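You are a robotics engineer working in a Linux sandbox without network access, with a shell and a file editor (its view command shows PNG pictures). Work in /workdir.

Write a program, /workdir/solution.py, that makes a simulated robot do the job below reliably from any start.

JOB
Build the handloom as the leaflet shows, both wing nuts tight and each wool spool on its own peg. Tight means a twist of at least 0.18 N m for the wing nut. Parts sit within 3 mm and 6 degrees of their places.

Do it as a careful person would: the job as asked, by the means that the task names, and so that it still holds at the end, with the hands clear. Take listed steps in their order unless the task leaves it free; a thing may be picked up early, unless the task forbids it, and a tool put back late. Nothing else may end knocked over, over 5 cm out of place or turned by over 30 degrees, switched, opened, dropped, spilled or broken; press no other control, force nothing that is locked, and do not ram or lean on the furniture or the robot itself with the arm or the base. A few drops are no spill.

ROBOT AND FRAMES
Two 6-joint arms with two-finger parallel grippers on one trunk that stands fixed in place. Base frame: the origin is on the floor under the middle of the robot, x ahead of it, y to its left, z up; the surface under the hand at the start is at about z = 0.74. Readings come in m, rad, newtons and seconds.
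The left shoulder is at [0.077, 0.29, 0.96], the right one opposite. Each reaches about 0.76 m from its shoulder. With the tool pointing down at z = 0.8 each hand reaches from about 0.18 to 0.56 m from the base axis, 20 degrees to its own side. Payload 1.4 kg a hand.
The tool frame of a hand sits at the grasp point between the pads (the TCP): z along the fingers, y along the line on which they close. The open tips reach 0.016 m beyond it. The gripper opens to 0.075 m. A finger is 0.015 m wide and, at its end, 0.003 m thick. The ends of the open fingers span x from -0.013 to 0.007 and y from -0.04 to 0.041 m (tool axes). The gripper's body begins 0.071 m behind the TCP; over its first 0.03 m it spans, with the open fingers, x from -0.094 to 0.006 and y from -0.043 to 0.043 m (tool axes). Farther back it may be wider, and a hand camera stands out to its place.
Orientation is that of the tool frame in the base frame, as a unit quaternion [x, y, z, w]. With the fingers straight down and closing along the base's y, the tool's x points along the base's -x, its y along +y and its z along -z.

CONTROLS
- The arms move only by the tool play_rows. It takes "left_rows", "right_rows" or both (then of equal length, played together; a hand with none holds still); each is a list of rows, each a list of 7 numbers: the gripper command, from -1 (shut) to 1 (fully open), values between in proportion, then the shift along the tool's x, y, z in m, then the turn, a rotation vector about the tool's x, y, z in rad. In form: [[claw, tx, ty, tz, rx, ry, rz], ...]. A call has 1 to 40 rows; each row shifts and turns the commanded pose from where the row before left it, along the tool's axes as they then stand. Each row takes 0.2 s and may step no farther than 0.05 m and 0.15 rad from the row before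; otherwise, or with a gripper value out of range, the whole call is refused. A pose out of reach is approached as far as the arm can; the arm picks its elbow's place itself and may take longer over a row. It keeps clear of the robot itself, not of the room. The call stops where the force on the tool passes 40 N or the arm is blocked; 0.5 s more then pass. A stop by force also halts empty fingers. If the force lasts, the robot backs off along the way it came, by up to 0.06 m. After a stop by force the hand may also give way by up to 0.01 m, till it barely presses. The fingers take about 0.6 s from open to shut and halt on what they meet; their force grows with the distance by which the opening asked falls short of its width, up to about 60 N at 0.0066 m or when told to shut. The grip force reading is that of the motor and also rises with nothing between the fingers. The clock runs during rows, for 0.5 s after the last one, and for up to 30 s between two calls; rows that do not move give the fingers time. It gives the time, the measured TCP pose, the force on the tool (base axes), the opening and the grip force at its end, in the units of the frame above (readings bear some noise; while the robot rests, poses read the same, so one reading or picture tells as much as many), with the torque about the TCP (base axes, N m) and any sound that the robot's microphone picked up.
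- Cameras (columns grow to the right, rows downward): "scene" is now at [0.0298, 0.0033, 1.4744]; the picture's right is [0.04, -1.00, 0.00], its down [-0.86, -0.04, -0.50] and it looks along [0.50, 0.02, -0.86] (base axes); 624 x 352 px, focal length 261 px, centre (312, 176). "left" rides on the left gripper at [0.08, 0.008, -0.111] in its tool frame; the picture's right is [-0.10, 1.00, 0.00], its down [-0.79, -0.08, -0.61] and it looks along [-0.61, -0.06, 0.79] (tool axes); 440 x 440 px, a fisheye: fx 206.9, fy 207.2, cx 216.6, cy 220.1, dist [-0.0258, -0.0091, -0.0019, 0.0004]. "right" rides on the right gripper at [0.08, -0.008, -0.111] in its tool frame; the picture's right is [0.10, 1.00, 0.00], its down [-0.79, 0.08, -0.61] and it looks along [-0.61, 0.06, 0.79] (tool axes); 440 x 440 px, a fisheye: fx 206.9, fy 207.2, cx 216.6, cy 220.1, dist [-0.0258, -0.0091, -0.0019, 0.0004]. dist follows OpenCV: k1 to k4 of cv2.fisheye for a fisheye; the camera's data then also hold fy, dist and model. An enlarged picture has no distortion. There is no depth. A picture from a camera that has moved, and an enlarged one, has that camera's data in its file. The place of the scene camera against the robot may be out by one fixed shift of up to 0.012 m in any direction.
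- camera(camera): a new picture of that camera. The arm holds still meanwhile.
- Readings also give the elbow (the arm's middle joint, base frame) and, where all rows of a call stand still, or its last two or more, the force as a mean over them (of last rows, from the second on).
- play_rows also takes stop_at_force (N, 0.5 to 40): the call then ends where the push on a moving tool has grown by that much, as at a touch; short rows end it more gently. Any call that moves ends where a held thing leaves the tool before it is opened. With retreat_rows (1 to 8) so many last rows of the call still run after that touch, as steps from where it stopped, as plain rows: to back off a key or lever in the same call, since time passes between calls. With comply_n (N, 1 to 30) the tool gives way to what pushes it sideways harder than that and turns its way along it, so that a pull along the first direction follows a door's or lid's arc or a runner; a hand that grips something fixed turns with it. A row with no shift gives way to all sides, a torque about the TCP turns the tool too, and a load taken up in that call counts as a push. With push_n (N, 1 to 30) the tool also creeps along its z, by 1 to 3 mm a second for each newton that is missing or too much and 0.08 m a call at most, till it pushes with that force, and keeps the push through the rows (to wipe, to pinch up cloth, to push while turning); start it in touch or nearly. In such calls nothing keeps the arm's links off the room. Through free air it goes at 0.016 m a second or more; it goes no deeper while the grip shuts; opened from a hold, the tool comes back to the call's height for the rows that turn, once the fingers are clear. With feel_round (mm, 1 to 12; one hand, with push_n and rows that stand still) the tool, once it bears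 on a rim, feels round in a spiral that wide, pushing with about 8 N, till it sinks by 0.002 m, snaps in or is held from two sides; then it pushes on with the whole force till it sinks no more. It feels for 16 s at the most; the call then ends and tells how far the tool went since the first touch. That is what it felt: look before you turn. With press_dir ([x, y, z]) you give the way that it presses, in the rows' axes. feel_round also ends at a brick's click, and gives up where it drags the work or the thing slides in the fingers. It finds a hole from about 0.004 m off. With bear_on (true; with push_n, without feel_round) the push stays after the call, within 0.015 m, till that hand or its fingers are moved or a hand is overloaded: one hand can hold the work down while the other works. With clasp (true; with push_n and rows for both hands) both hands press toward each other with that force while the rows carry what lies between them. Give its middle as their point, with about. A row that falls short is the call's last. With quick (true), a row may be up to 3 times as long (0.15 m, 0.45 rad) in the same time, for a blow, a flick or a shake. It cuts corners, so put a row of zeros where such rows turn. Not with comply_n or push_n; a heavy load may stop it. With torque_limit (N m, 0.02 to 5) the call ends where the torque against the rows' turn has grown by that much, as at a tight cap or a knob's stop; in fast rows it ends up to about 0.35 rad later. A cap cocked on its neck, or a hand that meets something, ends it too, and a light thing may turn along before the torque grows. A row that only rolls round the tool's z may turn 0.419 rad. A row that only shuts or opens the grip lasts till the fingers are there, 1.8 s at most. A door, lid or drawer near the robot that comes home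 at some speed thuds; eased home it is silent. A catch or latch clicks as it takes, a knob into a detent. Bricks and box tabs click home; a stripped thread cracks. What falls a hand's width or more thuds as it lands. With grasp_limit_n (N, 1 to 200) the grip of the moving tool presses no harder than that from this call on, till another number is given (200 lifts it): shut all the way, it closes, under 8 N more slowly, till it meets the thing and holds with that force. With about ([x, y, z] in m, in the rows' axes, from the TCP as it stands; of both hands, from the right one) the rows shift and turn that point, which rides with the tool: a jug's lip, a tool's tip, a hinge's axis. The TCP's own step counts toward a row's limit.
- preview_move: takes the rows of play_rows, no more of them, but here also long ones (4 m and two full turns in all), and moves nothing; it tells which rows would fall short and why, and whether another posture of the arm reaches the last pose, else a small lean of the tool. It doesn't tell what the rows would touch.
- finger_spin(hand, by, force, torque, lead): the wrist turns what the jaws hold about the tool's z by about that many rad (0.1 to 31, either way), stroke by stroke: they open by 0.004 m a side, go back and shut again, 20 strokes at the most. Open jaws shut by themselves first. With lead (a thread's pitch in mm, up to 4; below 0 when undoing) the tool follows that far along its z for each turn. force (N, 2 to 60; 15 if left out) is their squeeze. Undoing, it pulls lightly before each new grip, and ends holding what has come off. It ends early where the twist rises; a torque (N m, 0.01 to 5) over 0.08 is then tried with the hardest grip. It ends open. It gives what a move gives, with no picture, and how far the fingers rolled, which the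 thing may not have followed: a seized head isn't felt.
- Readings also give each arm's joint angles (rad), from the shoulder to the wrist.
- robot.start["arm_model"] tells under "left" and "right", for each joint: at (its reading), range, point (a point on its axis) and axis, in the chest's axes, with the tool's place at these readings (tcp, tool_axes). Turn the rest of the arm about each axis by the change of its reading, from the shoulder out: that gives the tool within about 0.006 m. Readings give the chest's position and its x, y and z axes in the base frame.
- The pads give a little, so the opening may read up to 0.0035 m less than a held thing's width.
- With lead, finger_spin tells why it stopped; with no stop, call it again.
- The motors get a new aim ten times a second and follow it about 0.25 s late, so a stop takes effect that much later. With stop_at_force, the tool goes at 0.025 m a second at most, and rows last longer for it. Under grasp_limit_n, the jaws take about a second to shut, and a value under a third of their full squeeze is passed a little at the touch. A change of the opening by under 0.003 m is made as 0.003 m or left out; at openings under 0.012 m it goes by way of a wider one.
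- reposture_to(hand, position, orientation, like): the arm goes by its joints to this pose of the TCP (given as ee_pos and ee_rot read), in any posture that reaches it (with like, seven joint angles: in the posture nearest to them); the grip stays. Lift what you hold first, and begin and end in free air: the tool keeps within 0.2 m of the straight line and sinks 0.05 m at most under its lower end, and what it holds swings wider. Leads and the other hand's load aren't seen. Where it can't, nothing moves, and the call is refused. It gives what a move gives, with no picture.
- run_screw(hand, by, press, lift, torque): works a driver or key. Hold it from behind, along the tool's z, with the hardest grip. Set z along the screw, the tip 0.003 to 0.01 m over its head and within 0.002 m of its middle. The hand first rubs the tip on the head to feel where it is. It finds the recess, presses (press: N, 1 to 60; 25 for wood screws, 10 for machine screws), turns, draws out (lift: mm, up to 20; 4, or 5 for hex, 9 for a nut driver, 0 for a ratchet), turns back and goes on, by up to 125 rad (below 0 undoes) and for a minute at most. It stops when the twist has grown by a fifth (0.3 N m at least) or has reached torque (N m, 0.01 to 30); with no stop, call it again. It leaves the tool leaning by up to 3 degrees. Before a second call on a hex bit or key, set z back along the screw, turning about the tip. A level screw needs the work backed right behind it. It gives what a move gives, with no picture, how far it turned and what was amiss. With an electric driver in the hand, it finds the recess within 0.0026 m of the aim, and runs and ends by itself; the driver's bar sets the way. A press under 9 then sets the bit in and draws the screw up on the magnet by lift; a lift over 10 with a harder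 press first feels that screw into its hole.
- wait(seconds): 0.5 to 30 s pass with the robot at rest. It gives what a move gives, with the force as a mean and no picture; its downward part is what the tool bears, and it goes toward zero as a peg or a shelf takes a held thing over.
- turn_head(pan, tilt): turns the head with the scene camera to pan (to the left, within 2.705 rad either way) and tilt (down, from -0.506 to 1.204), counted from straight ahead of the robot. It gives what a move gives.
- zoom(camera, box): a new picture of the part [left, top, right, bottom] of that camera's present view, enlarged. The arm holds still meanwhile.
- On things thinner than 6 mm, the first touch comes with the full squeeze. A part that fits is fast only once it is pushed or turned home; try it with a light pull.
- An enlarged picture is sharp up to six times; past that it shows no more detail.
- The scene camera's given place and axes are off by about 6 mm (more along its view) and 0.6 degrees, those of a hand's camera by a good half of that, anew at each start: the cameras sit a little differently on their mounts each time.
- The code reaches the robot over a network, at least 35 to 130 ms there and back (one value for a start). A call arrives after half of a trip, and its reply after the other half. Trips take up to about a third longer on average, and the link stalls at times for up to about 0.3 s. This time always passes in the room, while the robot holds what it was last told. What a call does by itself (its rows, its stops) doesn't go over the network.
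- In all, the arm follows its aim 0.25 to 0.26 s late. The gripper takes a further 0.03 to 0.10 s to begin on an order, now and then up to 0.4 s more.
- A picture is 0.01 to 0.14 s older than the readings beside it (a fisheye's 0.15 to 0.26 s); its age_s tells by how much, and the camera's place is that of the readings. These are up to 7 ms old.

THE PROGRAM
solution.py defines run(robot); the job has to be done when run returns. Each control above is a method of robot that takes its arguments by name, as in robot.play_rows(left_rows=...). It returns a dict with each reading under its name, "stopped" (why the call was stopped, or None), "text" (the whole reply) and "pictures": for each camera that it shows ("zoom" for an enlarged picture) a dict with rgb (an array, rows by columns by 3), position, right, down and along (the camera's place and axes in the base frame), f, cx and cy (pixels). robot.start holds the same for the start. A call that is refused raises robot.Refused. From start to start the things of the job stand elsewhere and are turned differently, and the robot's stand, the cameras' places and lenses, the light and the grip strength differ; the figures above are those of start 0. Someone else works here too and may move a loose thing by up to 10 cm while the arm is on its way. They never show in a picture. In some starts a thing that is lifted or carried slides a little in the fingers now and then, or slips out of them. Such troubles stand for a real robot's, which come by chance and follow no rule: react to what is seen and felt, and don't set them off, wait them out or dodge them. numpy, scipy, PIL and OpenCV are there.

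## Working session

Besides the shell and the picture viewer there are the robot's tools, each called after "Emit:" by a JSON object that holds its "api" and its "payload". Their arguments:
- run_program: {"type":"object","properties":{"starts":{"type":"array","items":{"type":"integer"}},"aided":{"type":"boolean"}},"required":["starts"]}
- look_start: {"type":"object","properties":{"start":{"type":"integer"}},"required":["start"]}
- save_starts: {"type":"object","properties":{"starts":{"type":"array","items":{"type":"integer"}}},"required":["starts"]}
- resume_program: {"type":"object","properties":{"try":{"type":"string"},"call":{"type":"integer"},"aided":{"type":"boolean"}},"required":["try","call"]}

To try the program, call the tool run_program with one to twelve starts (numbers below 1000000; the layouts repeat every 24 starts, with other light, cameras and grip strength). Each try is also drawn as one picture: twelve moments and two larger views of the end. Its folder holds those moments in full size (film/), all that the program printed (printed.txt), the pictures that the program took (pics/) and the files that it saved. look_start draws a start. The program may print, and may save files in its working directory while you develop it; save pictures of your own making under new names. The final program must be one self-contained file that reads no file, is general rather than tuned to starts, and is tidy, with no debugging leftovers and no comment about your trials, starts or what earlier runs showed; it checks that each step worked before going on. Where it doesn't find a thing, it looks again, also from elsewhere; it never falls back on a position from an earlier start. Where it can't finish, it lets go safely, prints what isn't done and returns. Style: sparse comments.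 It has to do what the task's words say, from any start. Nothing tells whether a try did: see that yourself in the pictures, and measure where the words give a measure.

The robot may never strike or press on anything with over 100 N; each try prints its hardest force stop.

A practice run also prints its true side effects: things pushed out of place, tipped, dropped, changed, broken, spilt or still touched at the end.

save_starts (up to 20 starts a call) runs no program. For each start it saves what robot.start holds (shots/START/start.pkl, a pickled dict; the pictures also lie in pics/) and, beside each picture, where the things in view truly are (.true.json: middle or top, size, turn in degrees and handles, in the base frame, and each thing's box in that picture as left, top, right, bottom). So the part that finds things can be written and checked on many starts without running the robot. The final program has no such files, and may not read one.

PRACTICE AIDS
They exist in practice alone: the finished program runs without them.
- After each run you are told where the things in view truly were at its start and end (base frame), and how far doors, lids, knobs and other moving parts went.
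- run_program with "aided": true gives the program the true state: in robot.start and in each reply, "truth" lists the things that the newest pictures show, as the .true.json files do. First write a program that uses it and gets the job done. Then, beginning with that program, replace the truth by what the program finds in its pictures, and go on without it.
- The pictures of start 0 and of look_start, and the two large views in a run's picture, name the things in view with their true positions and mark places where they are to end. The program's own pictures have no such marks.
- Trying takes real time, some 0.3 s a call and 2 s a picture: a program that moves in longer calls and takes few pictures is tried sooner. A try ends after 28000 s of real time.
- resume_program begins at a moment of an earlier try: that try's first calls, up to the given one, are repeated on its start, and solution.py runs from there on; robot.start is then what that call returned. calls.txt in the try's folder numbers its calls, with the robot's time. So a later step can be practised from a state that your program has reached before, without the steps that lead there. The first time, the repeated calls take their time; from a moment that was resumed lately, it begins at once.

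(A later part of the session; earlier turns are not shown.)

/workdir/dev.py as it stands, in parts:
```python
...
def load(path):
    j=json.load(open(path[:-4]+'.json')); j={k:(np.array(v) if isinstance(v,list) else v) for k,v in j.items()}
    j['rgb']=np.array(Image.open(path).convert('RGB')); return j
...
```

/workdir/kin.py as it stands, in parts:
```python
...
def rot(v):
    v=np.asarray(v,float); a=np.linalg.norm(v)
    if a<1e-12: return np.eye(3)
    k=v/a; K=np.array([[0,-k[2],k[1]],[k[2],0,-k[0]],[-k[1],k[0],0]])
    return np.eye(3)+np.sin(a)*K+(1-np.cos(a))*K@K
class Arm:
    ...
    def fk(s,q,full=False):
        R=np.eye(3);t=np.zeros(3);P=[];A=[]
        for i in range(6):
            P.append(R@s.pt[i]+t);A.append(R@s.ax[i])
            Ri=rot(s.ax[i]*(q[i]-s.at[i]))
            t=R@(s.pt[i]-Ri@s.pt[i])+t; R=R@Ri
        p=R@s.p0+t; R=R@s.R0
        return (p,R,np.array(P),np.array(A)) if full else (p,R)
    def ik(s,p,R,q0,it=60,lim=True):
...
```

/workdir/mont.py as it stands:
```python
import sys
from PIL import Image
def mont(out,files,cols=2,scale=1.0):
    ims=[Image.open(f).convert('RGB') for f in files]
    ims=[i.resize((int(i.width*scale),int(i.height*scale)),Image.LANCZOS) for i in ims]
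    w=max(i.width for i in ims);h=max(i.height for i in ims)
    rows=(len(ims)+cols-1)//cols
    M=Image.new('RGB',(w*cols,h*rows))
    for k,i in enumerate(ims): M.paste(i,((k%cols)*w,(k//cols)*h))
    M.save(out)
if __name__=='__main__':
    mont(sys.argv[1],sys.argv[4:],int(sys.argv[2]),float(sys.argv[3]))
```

View /workdir/v/a.png

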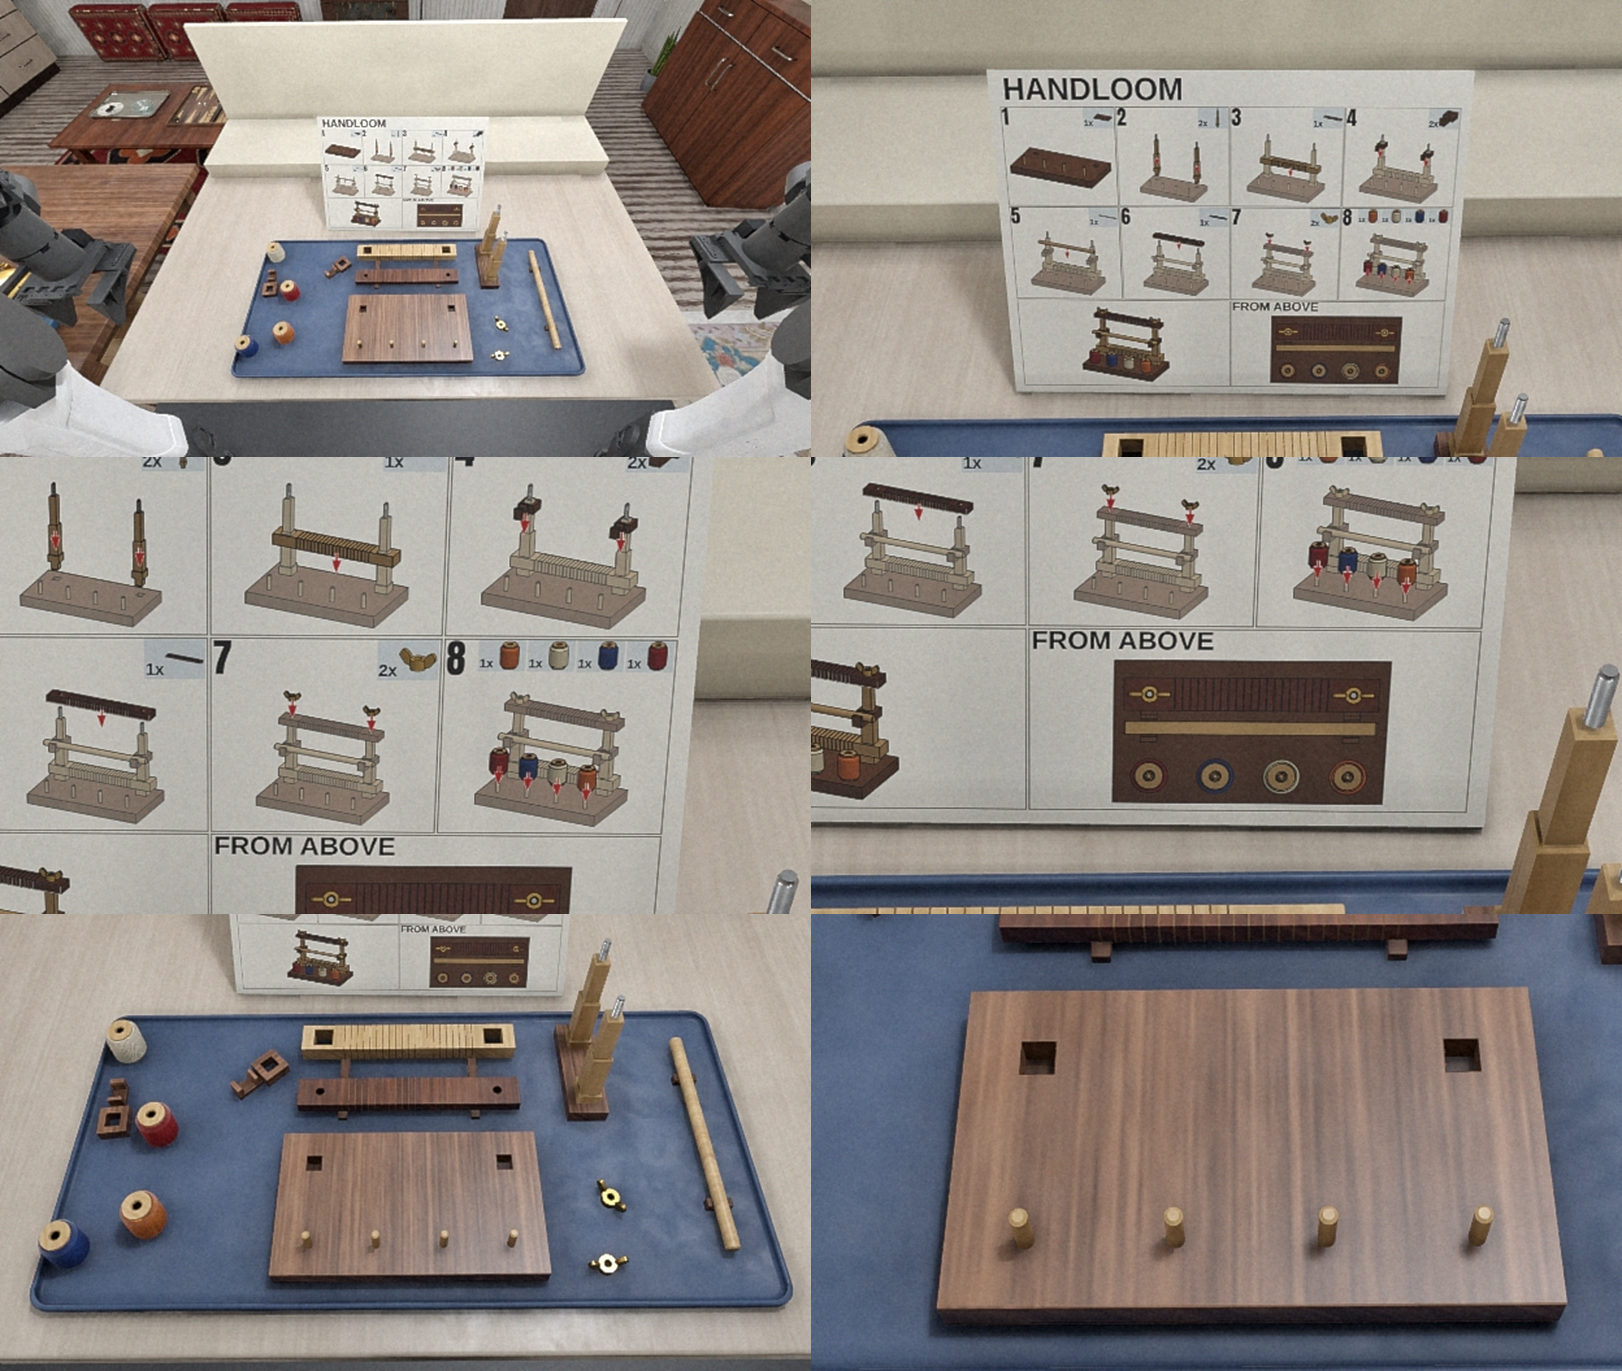

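```bash
cd /workdir; cat > solution.py <<'EOF'
import numpy as np, pickle
def run(robot):
    for h,s in (('left',1),('right',-1)):
        robot.reposture_to(hand=h,position=[0.2,s*0.55,1.08],orientation=[0,1,0,0])
    robot.turn_head(pan=0.0,tilt=1.04)
    r=robot.camera(camera='scene');pic=r['pictures']['scene']
    pickle.dump((robot.start.get('truth'),r.get('truth'),robot.wait(seconds=0.5)),open('truth.pkl','wb'))
    R=np.array([pic['right'],pic['down'],pic['along']])
    g=np.array([[x,y,z] for x in np.linspace(0.15,0.8,30) for y in np.linspace(-0.64,0.56,40) for z in (0.74,)]+[[0.82,y,0.84] for y in (-0.2,0,0.2)])
    C=(g-pic['position'])@R.T;uv=C[:,:2]/C[:,2:]*pic['f']+[pic['cx'],pic['cy']]
    lo=uv.min(0)
    for i,j in sorted({tuple(k) for k in ((uv-lo)//[102,57]).astype(int)}):
        a,b=np.clip(np.floor(lo+[102*i,57*j]),0,[520,293])
        robot.zoom(camera='scene',box=[int(a),int(b),int(a)+104,int(b)+58])
EOF
```

```text
(no output)
```

Emit:
{"api": "run_program", "payload": {"starts": [1,3,14,19], "aided": true}}

```text
start 1: the program crashed; ended at 0 s after 1 calls; force stops 0; side effects: none; picture: runs/010_start1/film.png
truly, at the start (base frame, m): loom post middle [0.554, -0.29, 0.846], turned -90.0 degrees; forked bracket middle [0.589, 0.097, 0.756], turned -88.0 degrees; loom post middle [0.626, -0.29, 0.846], turned -90.0 degrees; forked bracket middle [0.584, 0.197, 0.756], turned 89.0 degrees; thick lower beam middle [0.628, -0.09, 0.765], turned -90.0 degrees; heddle rod middle [0.505, -0.409, 0.761], turned 0.0 degrees; dark top beam middle [0.558, -0.09, 0.762], turned -90.0 degrees; red wool spool middle [0.454, 0.093, 0.771], turned -155.0 degrees; blue wool spool middle [0.359, 0.108, 0.771], turned 104.0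 degrees; cream wool spool middle [0.354, 0.222, 0.771], turned -59.0 degrees; orange wool spool middle [0.497, 0.256, 0.771], turned 134.0 degrees; wing nut middle [0.503, -0.32, 0.756], turned -28.0 degrees; wing nut middle [0.482, -0.51, 0.75], turned 68.0 degrees; loom base middle [0.43, -0.09, 0.774], turned -90.0 degrees; blue tray middle [0.505, -0.09, 0.753], turned -90.0 degrees
truly, at the end (base frame, m): loom post middle [0.554, -0.29, 0.846], turned -90.0 degrees; forked bracket middle [0.589, 0.097, 0.756], turned -88.0 degrees; loom post middle [0.626, -0.29, 0.846], turned -90.0 degrees; forked bracket middle [0.584, 0.197, 0.756], turned 89.0 degrees; thick lower beam middle [0.628, -0.09, 0.765], turned -90.0 degrees; heddle rod middle [0.505, -0.409, 0.761], turned 0.0 degrees; dark top beam middle [0.558, -0.09, 0.762], turned -90.0 degrees; red wool spool middle [0.454, 0.093, 0.771], turned -155.0 degrees; blue wool spool middle [0.359, 0.108, 0.771], turned 104.0 degrees; cream wool spool middle [0.354, 0.222, 0.771], turned -59.0 degrees; orange wool spool middle [0.497, 0.256, 0.771], turned 134.0 degrees; wing nut middle [0.503, -0.32, 0.756], turned -28.0 degrees; wing nut middle [0.482, -0.51, 0.75], turned 68.0 degrees; loom base middle [0.43, -0.09, 0.774], turned -90.0 degrees; blue tray middle [0.505, -0.09, 0.753], turned -90.0 degrees
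Traceback (most recent call last):
  File "solution.py", line 4, in run
    robot.reposture_to(hand=h,position=[0.2,s*0.55,1.08],orientation=[0,1,0,0])
    ~~~~~~~~~~~~~~~~~~^^^^^^^^^^^^^^^^^^^^^^^^^^^^^^^^^^^^^^^^^^^^^^^^^^^^^^^^^
Refused: it found no way there; nothing moved

start 3: the program crashed; ended at 0 s after 1 calls; force stops 0; side effects: none; picture: runs/010_start3/film.png
truly, at the start (base frame, m): loom post middle [0.568, -0.154, 0.846], turned -90.0 degrees; forked bracket middle [0.55, 0.239, 0.756], turned -2.0 degrees; loom post middle [0.64, -0.154, 0.846], turned -90.0 degrees; forked bracket middle [0.64, 0.307, 0.756], turned -126.0 degrees; thick lower beam middle [0.642, 0.046, 0.765], turned -90.0 degrees; heddle rod middle [0.519, -0.273, 0.761], turned 0.0 degrees; dark top beam middle [0.572, 0.046, 0.762], turned -90.0 degrees; red wool spool middle [0.313, 0.097, 0.765], turned 169.0 degrees; blue wool spool middle [0.314, 0.33, 0.765], turned 27.0 degrees; cream wool spool middle [0.445, 0.329, 0.771], turned -63.0 degrees; orange wool spool middle [0.429, 0.264, 0.771], turned -33.0 degrees; wing nut middle [0.324, -0.123, 0.75], turned 71.0 degrees; wing nut middle [0.559, -0.225, 0.756], turned 159.0 degrees; loom base middle [0.444, 0.046, 0.774], turned -90.0 degrees; blue tray middle [0.519, 0.046, 0.753], turned -90.0 degrees
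truly, at the end (base frame, m): loom post middle [0.568, -0.154, 0.846], turned -90.0 degrees; forked bracket middle [0.55, 0.239, 0.756], turned -2.0 degrees; loom post middle [0.64, -0.154, 0.846], turned -90.0 degrees; forked bracket middle [0.64, 0.307, 0.756], turned -126.0 degrees; thick lower beam middle [0.642, 0.046, 0.765], turned -90.0 degrees; heddle rod middle [0.519, -0.273, 0.761], turned 0.0 degrees; dark top beam middle [0.572, 0.046, 0.762], turned -90.0 degrees; red wool spool middle [0.313, 0.097, 0.765], turned 169.0 degrees; blue wool spool middle [0.314, 0.33, 0.765], turned 27.0 degrees; cream wool spool middle [0.445, 0.329, 0.771], turned -63.0 degrees; orange wool spool middle [0.429, 0.264, 0.771], turned -33.0 degrees; wing nut middle [0.324, -0.123, 0.75], turned 71.0 degrees; wing nut middle [0.559, -0.225, 0.756], turned 159.0 degrees; loom base middle [0.444, 0.046, 0.774], turned -90.0 degrees; blue tray middle [0.519, 0.046, 0.753], turned -90.0 degrees
Traceback (most recent call last):
  File "solution.py", line 4, in run
    robot.reposture_to(hand=h,position=[0.2,s*0.55,1.08],orientation=[0,1,0,0])
    ~~~~~~~~~~~~~~~~~~^^^^^^^^^^^^^^^^^^^^^^^^^^^^^^^^^^^^^^^^^^^^^^^^^^^^^^^^^
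Refused: it found no way there; nothing moved

start 14: the program crashed; ended at 0 s after 1 calls; force stops 0; side effects: none; picture: runs/010_start14/film.png
truly, at the start (base frame, m): loom post middle [0.504, -0.14, 0.846], turned -90.0 degrees; forked bracket middle [0.55, 0.28, 0.756], turned -12.0 degrees; loom post middle [0.576, -0.14, 0.846], turned -90.0 degrees; forked bracket middle [0.558, 0.345, 0.756], turned -90.0 degrees; thick lower beam middle [0.578, 0.06, 0.765], turned -90.0 degrees; heddle rod middle [0.455, -0.259, 0.761], turned 0.0 degrees; dark top beam middle [0.508, 0.06, 0.762], turned -90.0 degrees; red wool spool middle [0.437, 0.318, 0.771], turned 145.0 degrees; blue wool spool middle [0.45, 0.386, 0.771], turned -73.0 degrees; cream wool spool middle [0.344, 0.274, 0.771], turned -28.0 degrees; orange wool spool middle [0.6, 0.404, 0.771], turned -68.0 degrees; wing nut middle [0.261, -0.012, 0.751], turned 3.0 degrees; wing nut middle [0.417, -0.123, 0.756], turned 4.0 degrees; loom base middle [0.38, 0.06, 0.774], turned -90.0 degrees; blue tray middle [0.455, 0.06, 0.753], turned -90.0 degrees
truly, at the end (base frame, m): loom post middle [0.504, -0.14, 0.846], turned -90.0 degrees; forked bracket middle [0.55, 0.28, 0.756], turned -12.0 degrees; loom post middle [0.576, -0.14, 0.846], turned -90.0 degrees; forked bracket middle [0.558, 0.345, 0.756], turned -90.0 degrees; thick lower beam middle [0.578, 0.06, 0.765], turned -90.0 degrees; heddle rod middle [0.455, -0.259, 0.761], turned 0.0 degrees; dark top beam middle [0.508, 0.06, 0.762], turned -90.0 degrees; red wool spool middle [0.437, 0.318, 0.771], turned 145.0 degrees; blue wool spool middle [0.45, 0.386, 0.771], turned -73.0 degrees; cream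 wool spool middle [0.344, 0.274, 0.771], turned -28.0 degrees; orange wool spool middle [0.6, 0.404, 0.771], turned -68.0 degrees; wing nut middle [0.261, -0.012, 0.751], turned 3.0 degrees; wing nut middle [0.417, -0.123, 0.756], turned 4.0 degrees; loom base middle [0.38, 0.06, 0.774], turned -90.0 degrees; blue tray middle [0.455, 0.06, 0.753], turned -90.0 degrees
Traceback (most recent call last):
  File "solution.py", line 4, in run
    robot.reposture_to(hand=h,position=[0.2,s*0.55,1.08],orientation=[0,1,0,0])
    ~~~~~~~~~~~~~~~~~~^^^^^^^^^^^^^^^^^^^^^^^^^^^^^^^^^^^^^^^^^^^^^^^^^^^^^^^^^
Refused: it found no way there; nothing moved

start 19: the program crashed; ended at 0 s after 1 calls; force stops 0; side effects: none; picture: runs/010_start19/film.png
truly, at the start (base frame, m): loom post middle [0.554, -0.24, 0.846], turned -90.0 degrees; forked bracket middle [0.635, 0.178, 0.756], turned -42.0 degrees; loom post middle [0.626, -0.24, 0.846], turned -90.0 degrees; forked bracket middle [0.535, 0.153, 0.756], turned 76.0 degrees; thick lower beam middle [0.624, -0.019, 0.765], turned -91.0 degrees; heddle rod middle [0.505, -0.359, 0.761], turned 0.0 degrees; dark top beam middle [0.558, -0.04, 0.762], turned -90.0 degrees; red wool spool middle [0.531, 0.223, 0.771], turned 174.0 degrees; blue wool spool middle [0.471, 0.213, 0.771], turned 3.0 degrees; cream wool spool middle [0.453, 0.278, 0.771], turned 11.0 degrees; orange wool spool middle [0.376, 0.206, 0.771], turned -113.0 degrees; wing nut middle [0.581, -0.298, 0.756], turned 176.0 degrees; wing nut middle [0.303, -0.273, 0.75], turned 89.0 degrees
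truly, at the end (base frame, m): loom post middle [0.554, -0.24, 0.846], turned -90.0 degrees; forked bracket middle [0.635, 0.178, 0.756], turned -42.0 degrees; loom post middle [0.626, -0.24, 0.846], turned -90.0 degrees; forked bracket middle [0.535, 0.153, 0.756], turned 76.0 degrees; thick lower beam middle [0.624, -0.019, 0.765], turned -91.0 degrees; heddle rod middle [0.505, -0.359, 0.761], turned 0.0 degrees; dark top beam middle [0.558, -0.04, 0.762], turned -90.0 degrees; red wool spool middle [0.531, 0.223, 0.771], turned 174.0 degrees; blue wool spool middle [0.471, 0.213, 0.771], turned 3.0 degrees; cream wool spool middle [0.453, 0.278, 0.771], turned 11.0 degrees; orange wool spool middle [0.376, 0.206, 0.771], turned -113.0 degrees; wing nut middle [0.581, -0.298, 0.756], turned 176.0 degrees; wing nut middle [0.303, -0.273, 0.75], turned 89.0 degrees
Traceback (most recent call last):
  File "solution.py", line 4, in run
    robot.reposture_to(hand=h,position=[0.2,s*0.55,1.08],orientation=[0,1,0,0])
    ~~~~~~~~~~~~~~~~~~^^^^^^^^^^^^^^^^^^^^^^^^^^^^^^^^^^^^^^^^^^^^^^^^^^^^^^^^^
Refused: it found no way there; nothing moved
```

```bash
cd /workdir; ls runs; ls runs/*_start14/pics | wc -l; cat runs/*_start14/pics/008_zoom.json
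```

```text
002_start1
004_start0
005_start0
006_start0
007_start0
008_start0
008_start1
009_start0
010_start1
010_start14
010_start19
010_start3
6cat: 'runs/*_start14/pics/008_zoom.json': No such file or directory
```

```bash
cd /workdir; cat > /tmp/k.py <<'EOF'
from dev import *
import kin
np.set_printoptions(precision=4,suppress=True)
st=pickle.load(open('shots/0/start.pkl','rb'))
for h in ('left','right'):
    a=kin.Arm(st['arm_model'][h])
    q=np.array([0,0,np.pi/2,0,np.pi/2,0])
    p,R,P,A=a.fk(q,True);print(h,a.lo,a.hi);print(p,R,P,A,sep='\n')
    s=1 if h=='left' else -1
    print(a.ik(np.array([0.12,s*0.6,1.0]),rot(EZ*s*1.2)@np.diag([-1.,1,-1]),[0,0.5,1.4,1.0,1.57,0]))
print(st['arm_model']['left'])
EOF
./py /tmp/k.py
```

```text
left [-2.5831 -1.5359  0.0349 -1.5359  0.0349 -2.0595] [3.0194 2.0595 3.0543 1.5359 3.1067 2.0595]
[0.5653 0.3    1.24  ]
[[-0.0001  0.0001  1.    ]
 [ 0.0001  1.     -0.0001]
 [-1.      0.0001 -0.0001]]
[[0.06   0.3    0.9191]
 [0.0801 0.3    0.96  ]
 [0.08   0.3    1.224 ]
 [0.325  0.2999 1.284 ]
 [0.399  0.3    1.3235]
 [0.4343 0.3    1.284 ]]
[[ 0.      0.     -1.    ]
 [ 0.      1.      0.    ]
 [ 0.      1.     -0.    ]
 [ 0.      1.      0.    ]
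 [ 0.0001 -0.      1.    ]
 [-1.      0.0001  0.    ]]
(array([-1.3517,  0.3027,  1.3958,  1.4431,  1.5709, -0.1517]), np.float64(2.4970110680698738e-08))
right [-2.5831 -1.5359  0.0349 -1.5359  0.0349 -2.0595] [3.0194 2.0595 3.0543 1.5359 3.1067 2.0595]
[ 0.5653 -0.3     1.24  ]
[[ 0.0001 -0.      1.    ]
 [-0.0001  1.      0.    ]
 [-1.     -0.0001  0.0001]]
[[ 0.06   -0.3     0.9191]
 [ 0.08   -0.3     0.96  ]
 [ 0.08   -0.3     1.224 ]
 [ 0.325  -0.3     1.284 ]
 [ 0.3991 -0.3     1.3235]
 [ 0.4343 -0.3     1.284 ]]
[[ 0.      0.      1.    ]
 [-0.      1.      0.    ]
 [-0.      1.     -0.    ]
 [-0.      1.     -0.    ]
 [ 0.0001  0.     -1.    ]
 [ 1.      0.      0.0001]]
(array([-1.3518,  0.3028,  1.3957,  1.4432,  1.5708, -0.1516]), np.float64(2.5006796540307942e-08))
{'at': [0.50841, 0.21136, 0.00017, 1.62141, 1.29381, 1.55963, 0.50667], 'range': [[-2.58309, 3.01942], [-1.53589, 2.05949], [0.0, 0.0], [0.03491, 3.05433], [-1.53589, 1.53589], [0.03491, 3.10669], [-2.05949, 2.05949]], 'point': [[0.06, 0.3, -0.0409], [0.0775, 0.2902, 0.0], [0.0775, 0.2902, 0.0], [0.1258, 0.2633, 0.2581], [0.3461, 0.1405, 0.2526], [0.3816, 0.1208, 0.1792], [0.3474, 0.1394, 0.1433]], 'axis': [[0.0, 0.0, -1.0], [0.4868, 0.8735, 0.0], [0.0, 0.0, 0.0], [0.4868, 0.8735, 0.0], [0.4868, 0.8735, 0.0], [0.8734, -0.4868, 0.0149], [-0.0076, 0.0171, 0.9998]], 'slides': [False, False, False, False, False, False, False], 'tcp': [0.3044, 0.1372, 0.012], 'tool_axes': [[-1.0, 0.0018, -0.0076], [0.002, 0.9999, -0.0171], [0.0076, -0.0171, -0.9998]]}
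```

```bash
cd /workdir; python3 - <<'EOF'
s=open('solution.py').read()
s=s.replace("position=[0.2,s*0.55,1.08],orientation=[0,1,0,0])","position=[0.12,s*0.6,1.0],orientation=[-s*np.sin(0.6),np.cos(0.6),0,0])")
open('solution.py','w').write(s)
EOF
```

```text
(no output)
```

Emit:
{"api": "run_program", "payload": {"starts": [14], "aided": true}}

```text
start 14: the program ran to its end; ended at 8 s after 25 calls; force stops 0; side effects: none; picture: runs/011_start14/film.png
truly, at the start (base frame, m): loom post middle [0.504, -0.14, 0.846], turned -90.0 degrees; forked bracket middle [0.55, 0.28, 0.756], turned -12.0 degrees; loom post middle [0.576, -0.14, 0.846], turned -90.0 degrees; forked bracket middle [0.558, 0.345, 0.756], turned -90.0 degrees; thick lower beam middle [0.578, 0.06, 0.765], turned -90.0 degrees; heddle rod middle [0.455, -0.259, 0.761], turned 0.0 degrees; dark top beam middle [0.508, 0.06, 0.762], turned -90.0 degrees; red wool spool middle [0.437, 0.318, 0.771], turned 145.0 degrees; blue wool spool middle [0.45, 0.386, 0.771], turned -73.0 degrees; cream wool spool middle [0.344, 0.274, 0.771], turned -28.0 degrees; orange wool spool middle [0.6, 0.404, 0.771], turned -68.0 degrees; wing nut middle [0.261, -0.012, 0.751], turned 3.0 degrees; wing nut middle [0.417, -0.123, 0.756], turned 4.0 degrees; loom base middle [0.38, 0.06, 0.774], turned -90.0 degrees; blue tray middle [0.455, 0.06, 0.753], turned -90.0 degrees
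truly, at the end (base frame, m): loom post middle [0.504, -0.14, 0.846], turned -90.0 degrees; forked bracket middle [0.55, 0.28, 0.756], turned -12.0 degrees; loom post middle [0.576, -0.14, 0.846], turned -90.0 degrees; forked bracket middle [0.558, 0.345, 0.756], turned -90.0 degrees; thick lower beam middle [0.578, 0.06, 0.765], turned -90.0 degrees; heddle rod middle [0.455, -0.259, 0.761], turned 0.0 degrees; dark top beam middle [0.508, 0.06, 0.762], turned -90.0 degrees; red wool spool middle [0.437, 0.318, 0.771], turned 145.0 degrees; blue wool spool middle [0.45, 0.386, 0.771], turned -73.0 degrees; cream wool spool middle [0.344, 0.274, 0.771], turned -28.0 degrees; orange wool spool middle [0.6, 0.404, 0.771], turned -68.0 degrees; wing nut middle [0.261, -0.012, 0.751], turned 3.0 degrees; wing nut middle [0.417, -0.123, 0.756], turned 4.0 degrees
```

```bash
cd /workdir; ls runs/011_start14/pics | wc -l; cat runs/011_start14/pics/008_zoom.json;  ./py mont.py v/a.png 1 2 runs/011_start14/pics/004_scene.png
```

```text
48
{"position": [0.0301, 0.0, 1.4745], "right": [0.0006, -1.0, 0.0], "down": [-0.8629, -0.0005, -0.5053], "along": [0.5053, 0.0003, -0.8629], "f": 1707.2, "cx": 1380.0, "cy": 314.0, "age_s": 0.023}Traceback (most recent call last):
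  File "/workdir/mont.py", line 12, in <module>
    mont(sys.argv[1],sys.argv[4:],int(sys.argv[2]),float(sys.argv[3]))
    ~~~~^^^^^^^^^^^^^^^^^^^^^^^^^^^^^^^^^^^^^^^^^^^^^^^^^^^^^^^^^^^^^^
  File "/workdir/mont.py", line 4, in mont
    ims=[Image.open(f).convert('RGB') for f in files]
         ~~~~~~~~~~^^^
    fp = builtins.open(filename, "rb")
FileNotFoundError: [Errno 2] No such file or directory: 'runs/011_start14/pics/004_scene.png'
```

View /workdir/v/a.png

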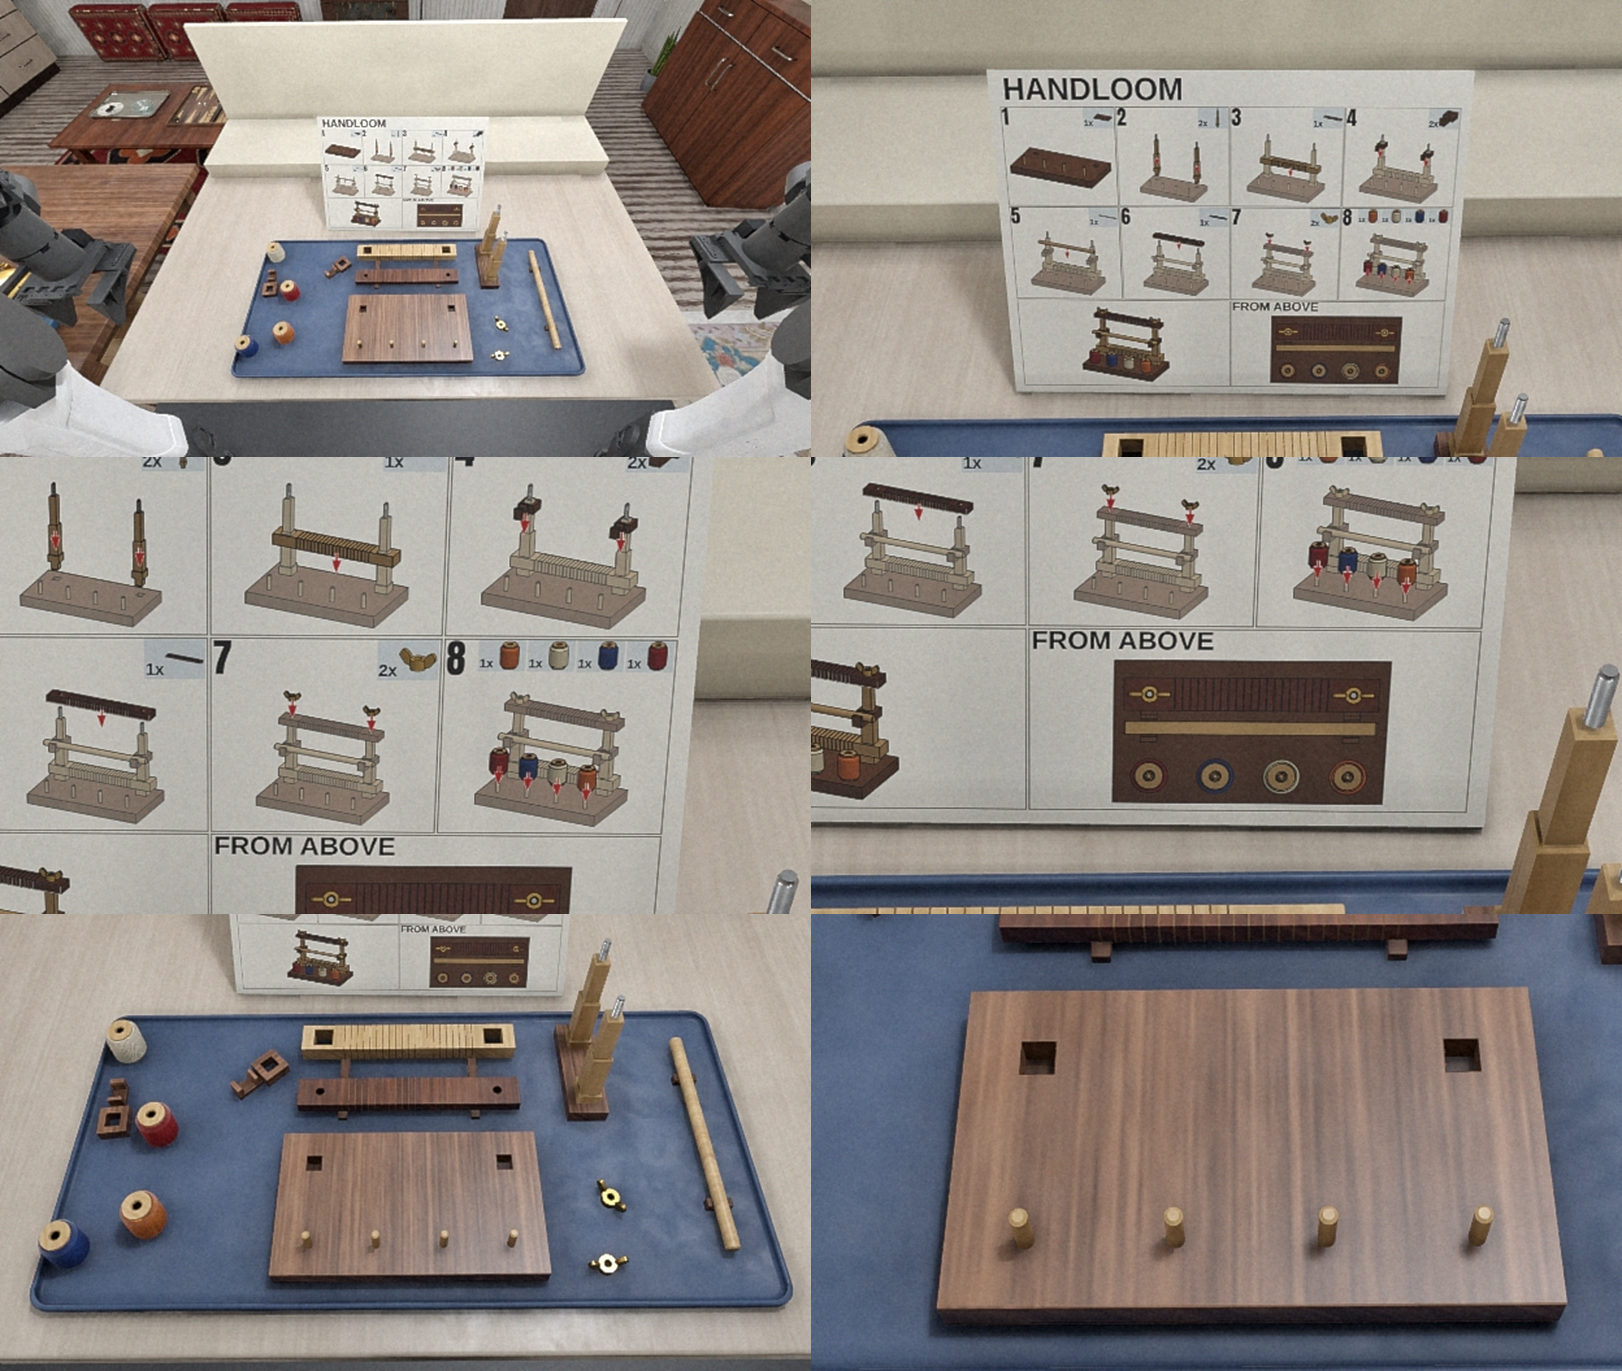

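```bash
cd /workdir; ls runs/011_start14/pics/*.png | xargs -n1 basename | tr '\n' ' '; ./py mont.py v/a.png 1 2 $(ls runs/011_start14/pics/*scene.png | tail -1)
```

```text
000_left.png 000_right.png 000_scene.png 005_scene.png 007_zoom.png 008_zoom.png 009_zoom.png 010_zoom.png 011_zoom.png 012_zoom.png 013_zoom.png 014_zoom.png 015_zoom.png 016_zoom.png 017_zoom.png 018_zoom.png 019_zoom.png 020_zoom.png 021_zoom.png 022_zoom.png 023_zoom.png 024_zoom.png 025_zoom.png 026_zoom.png 
```

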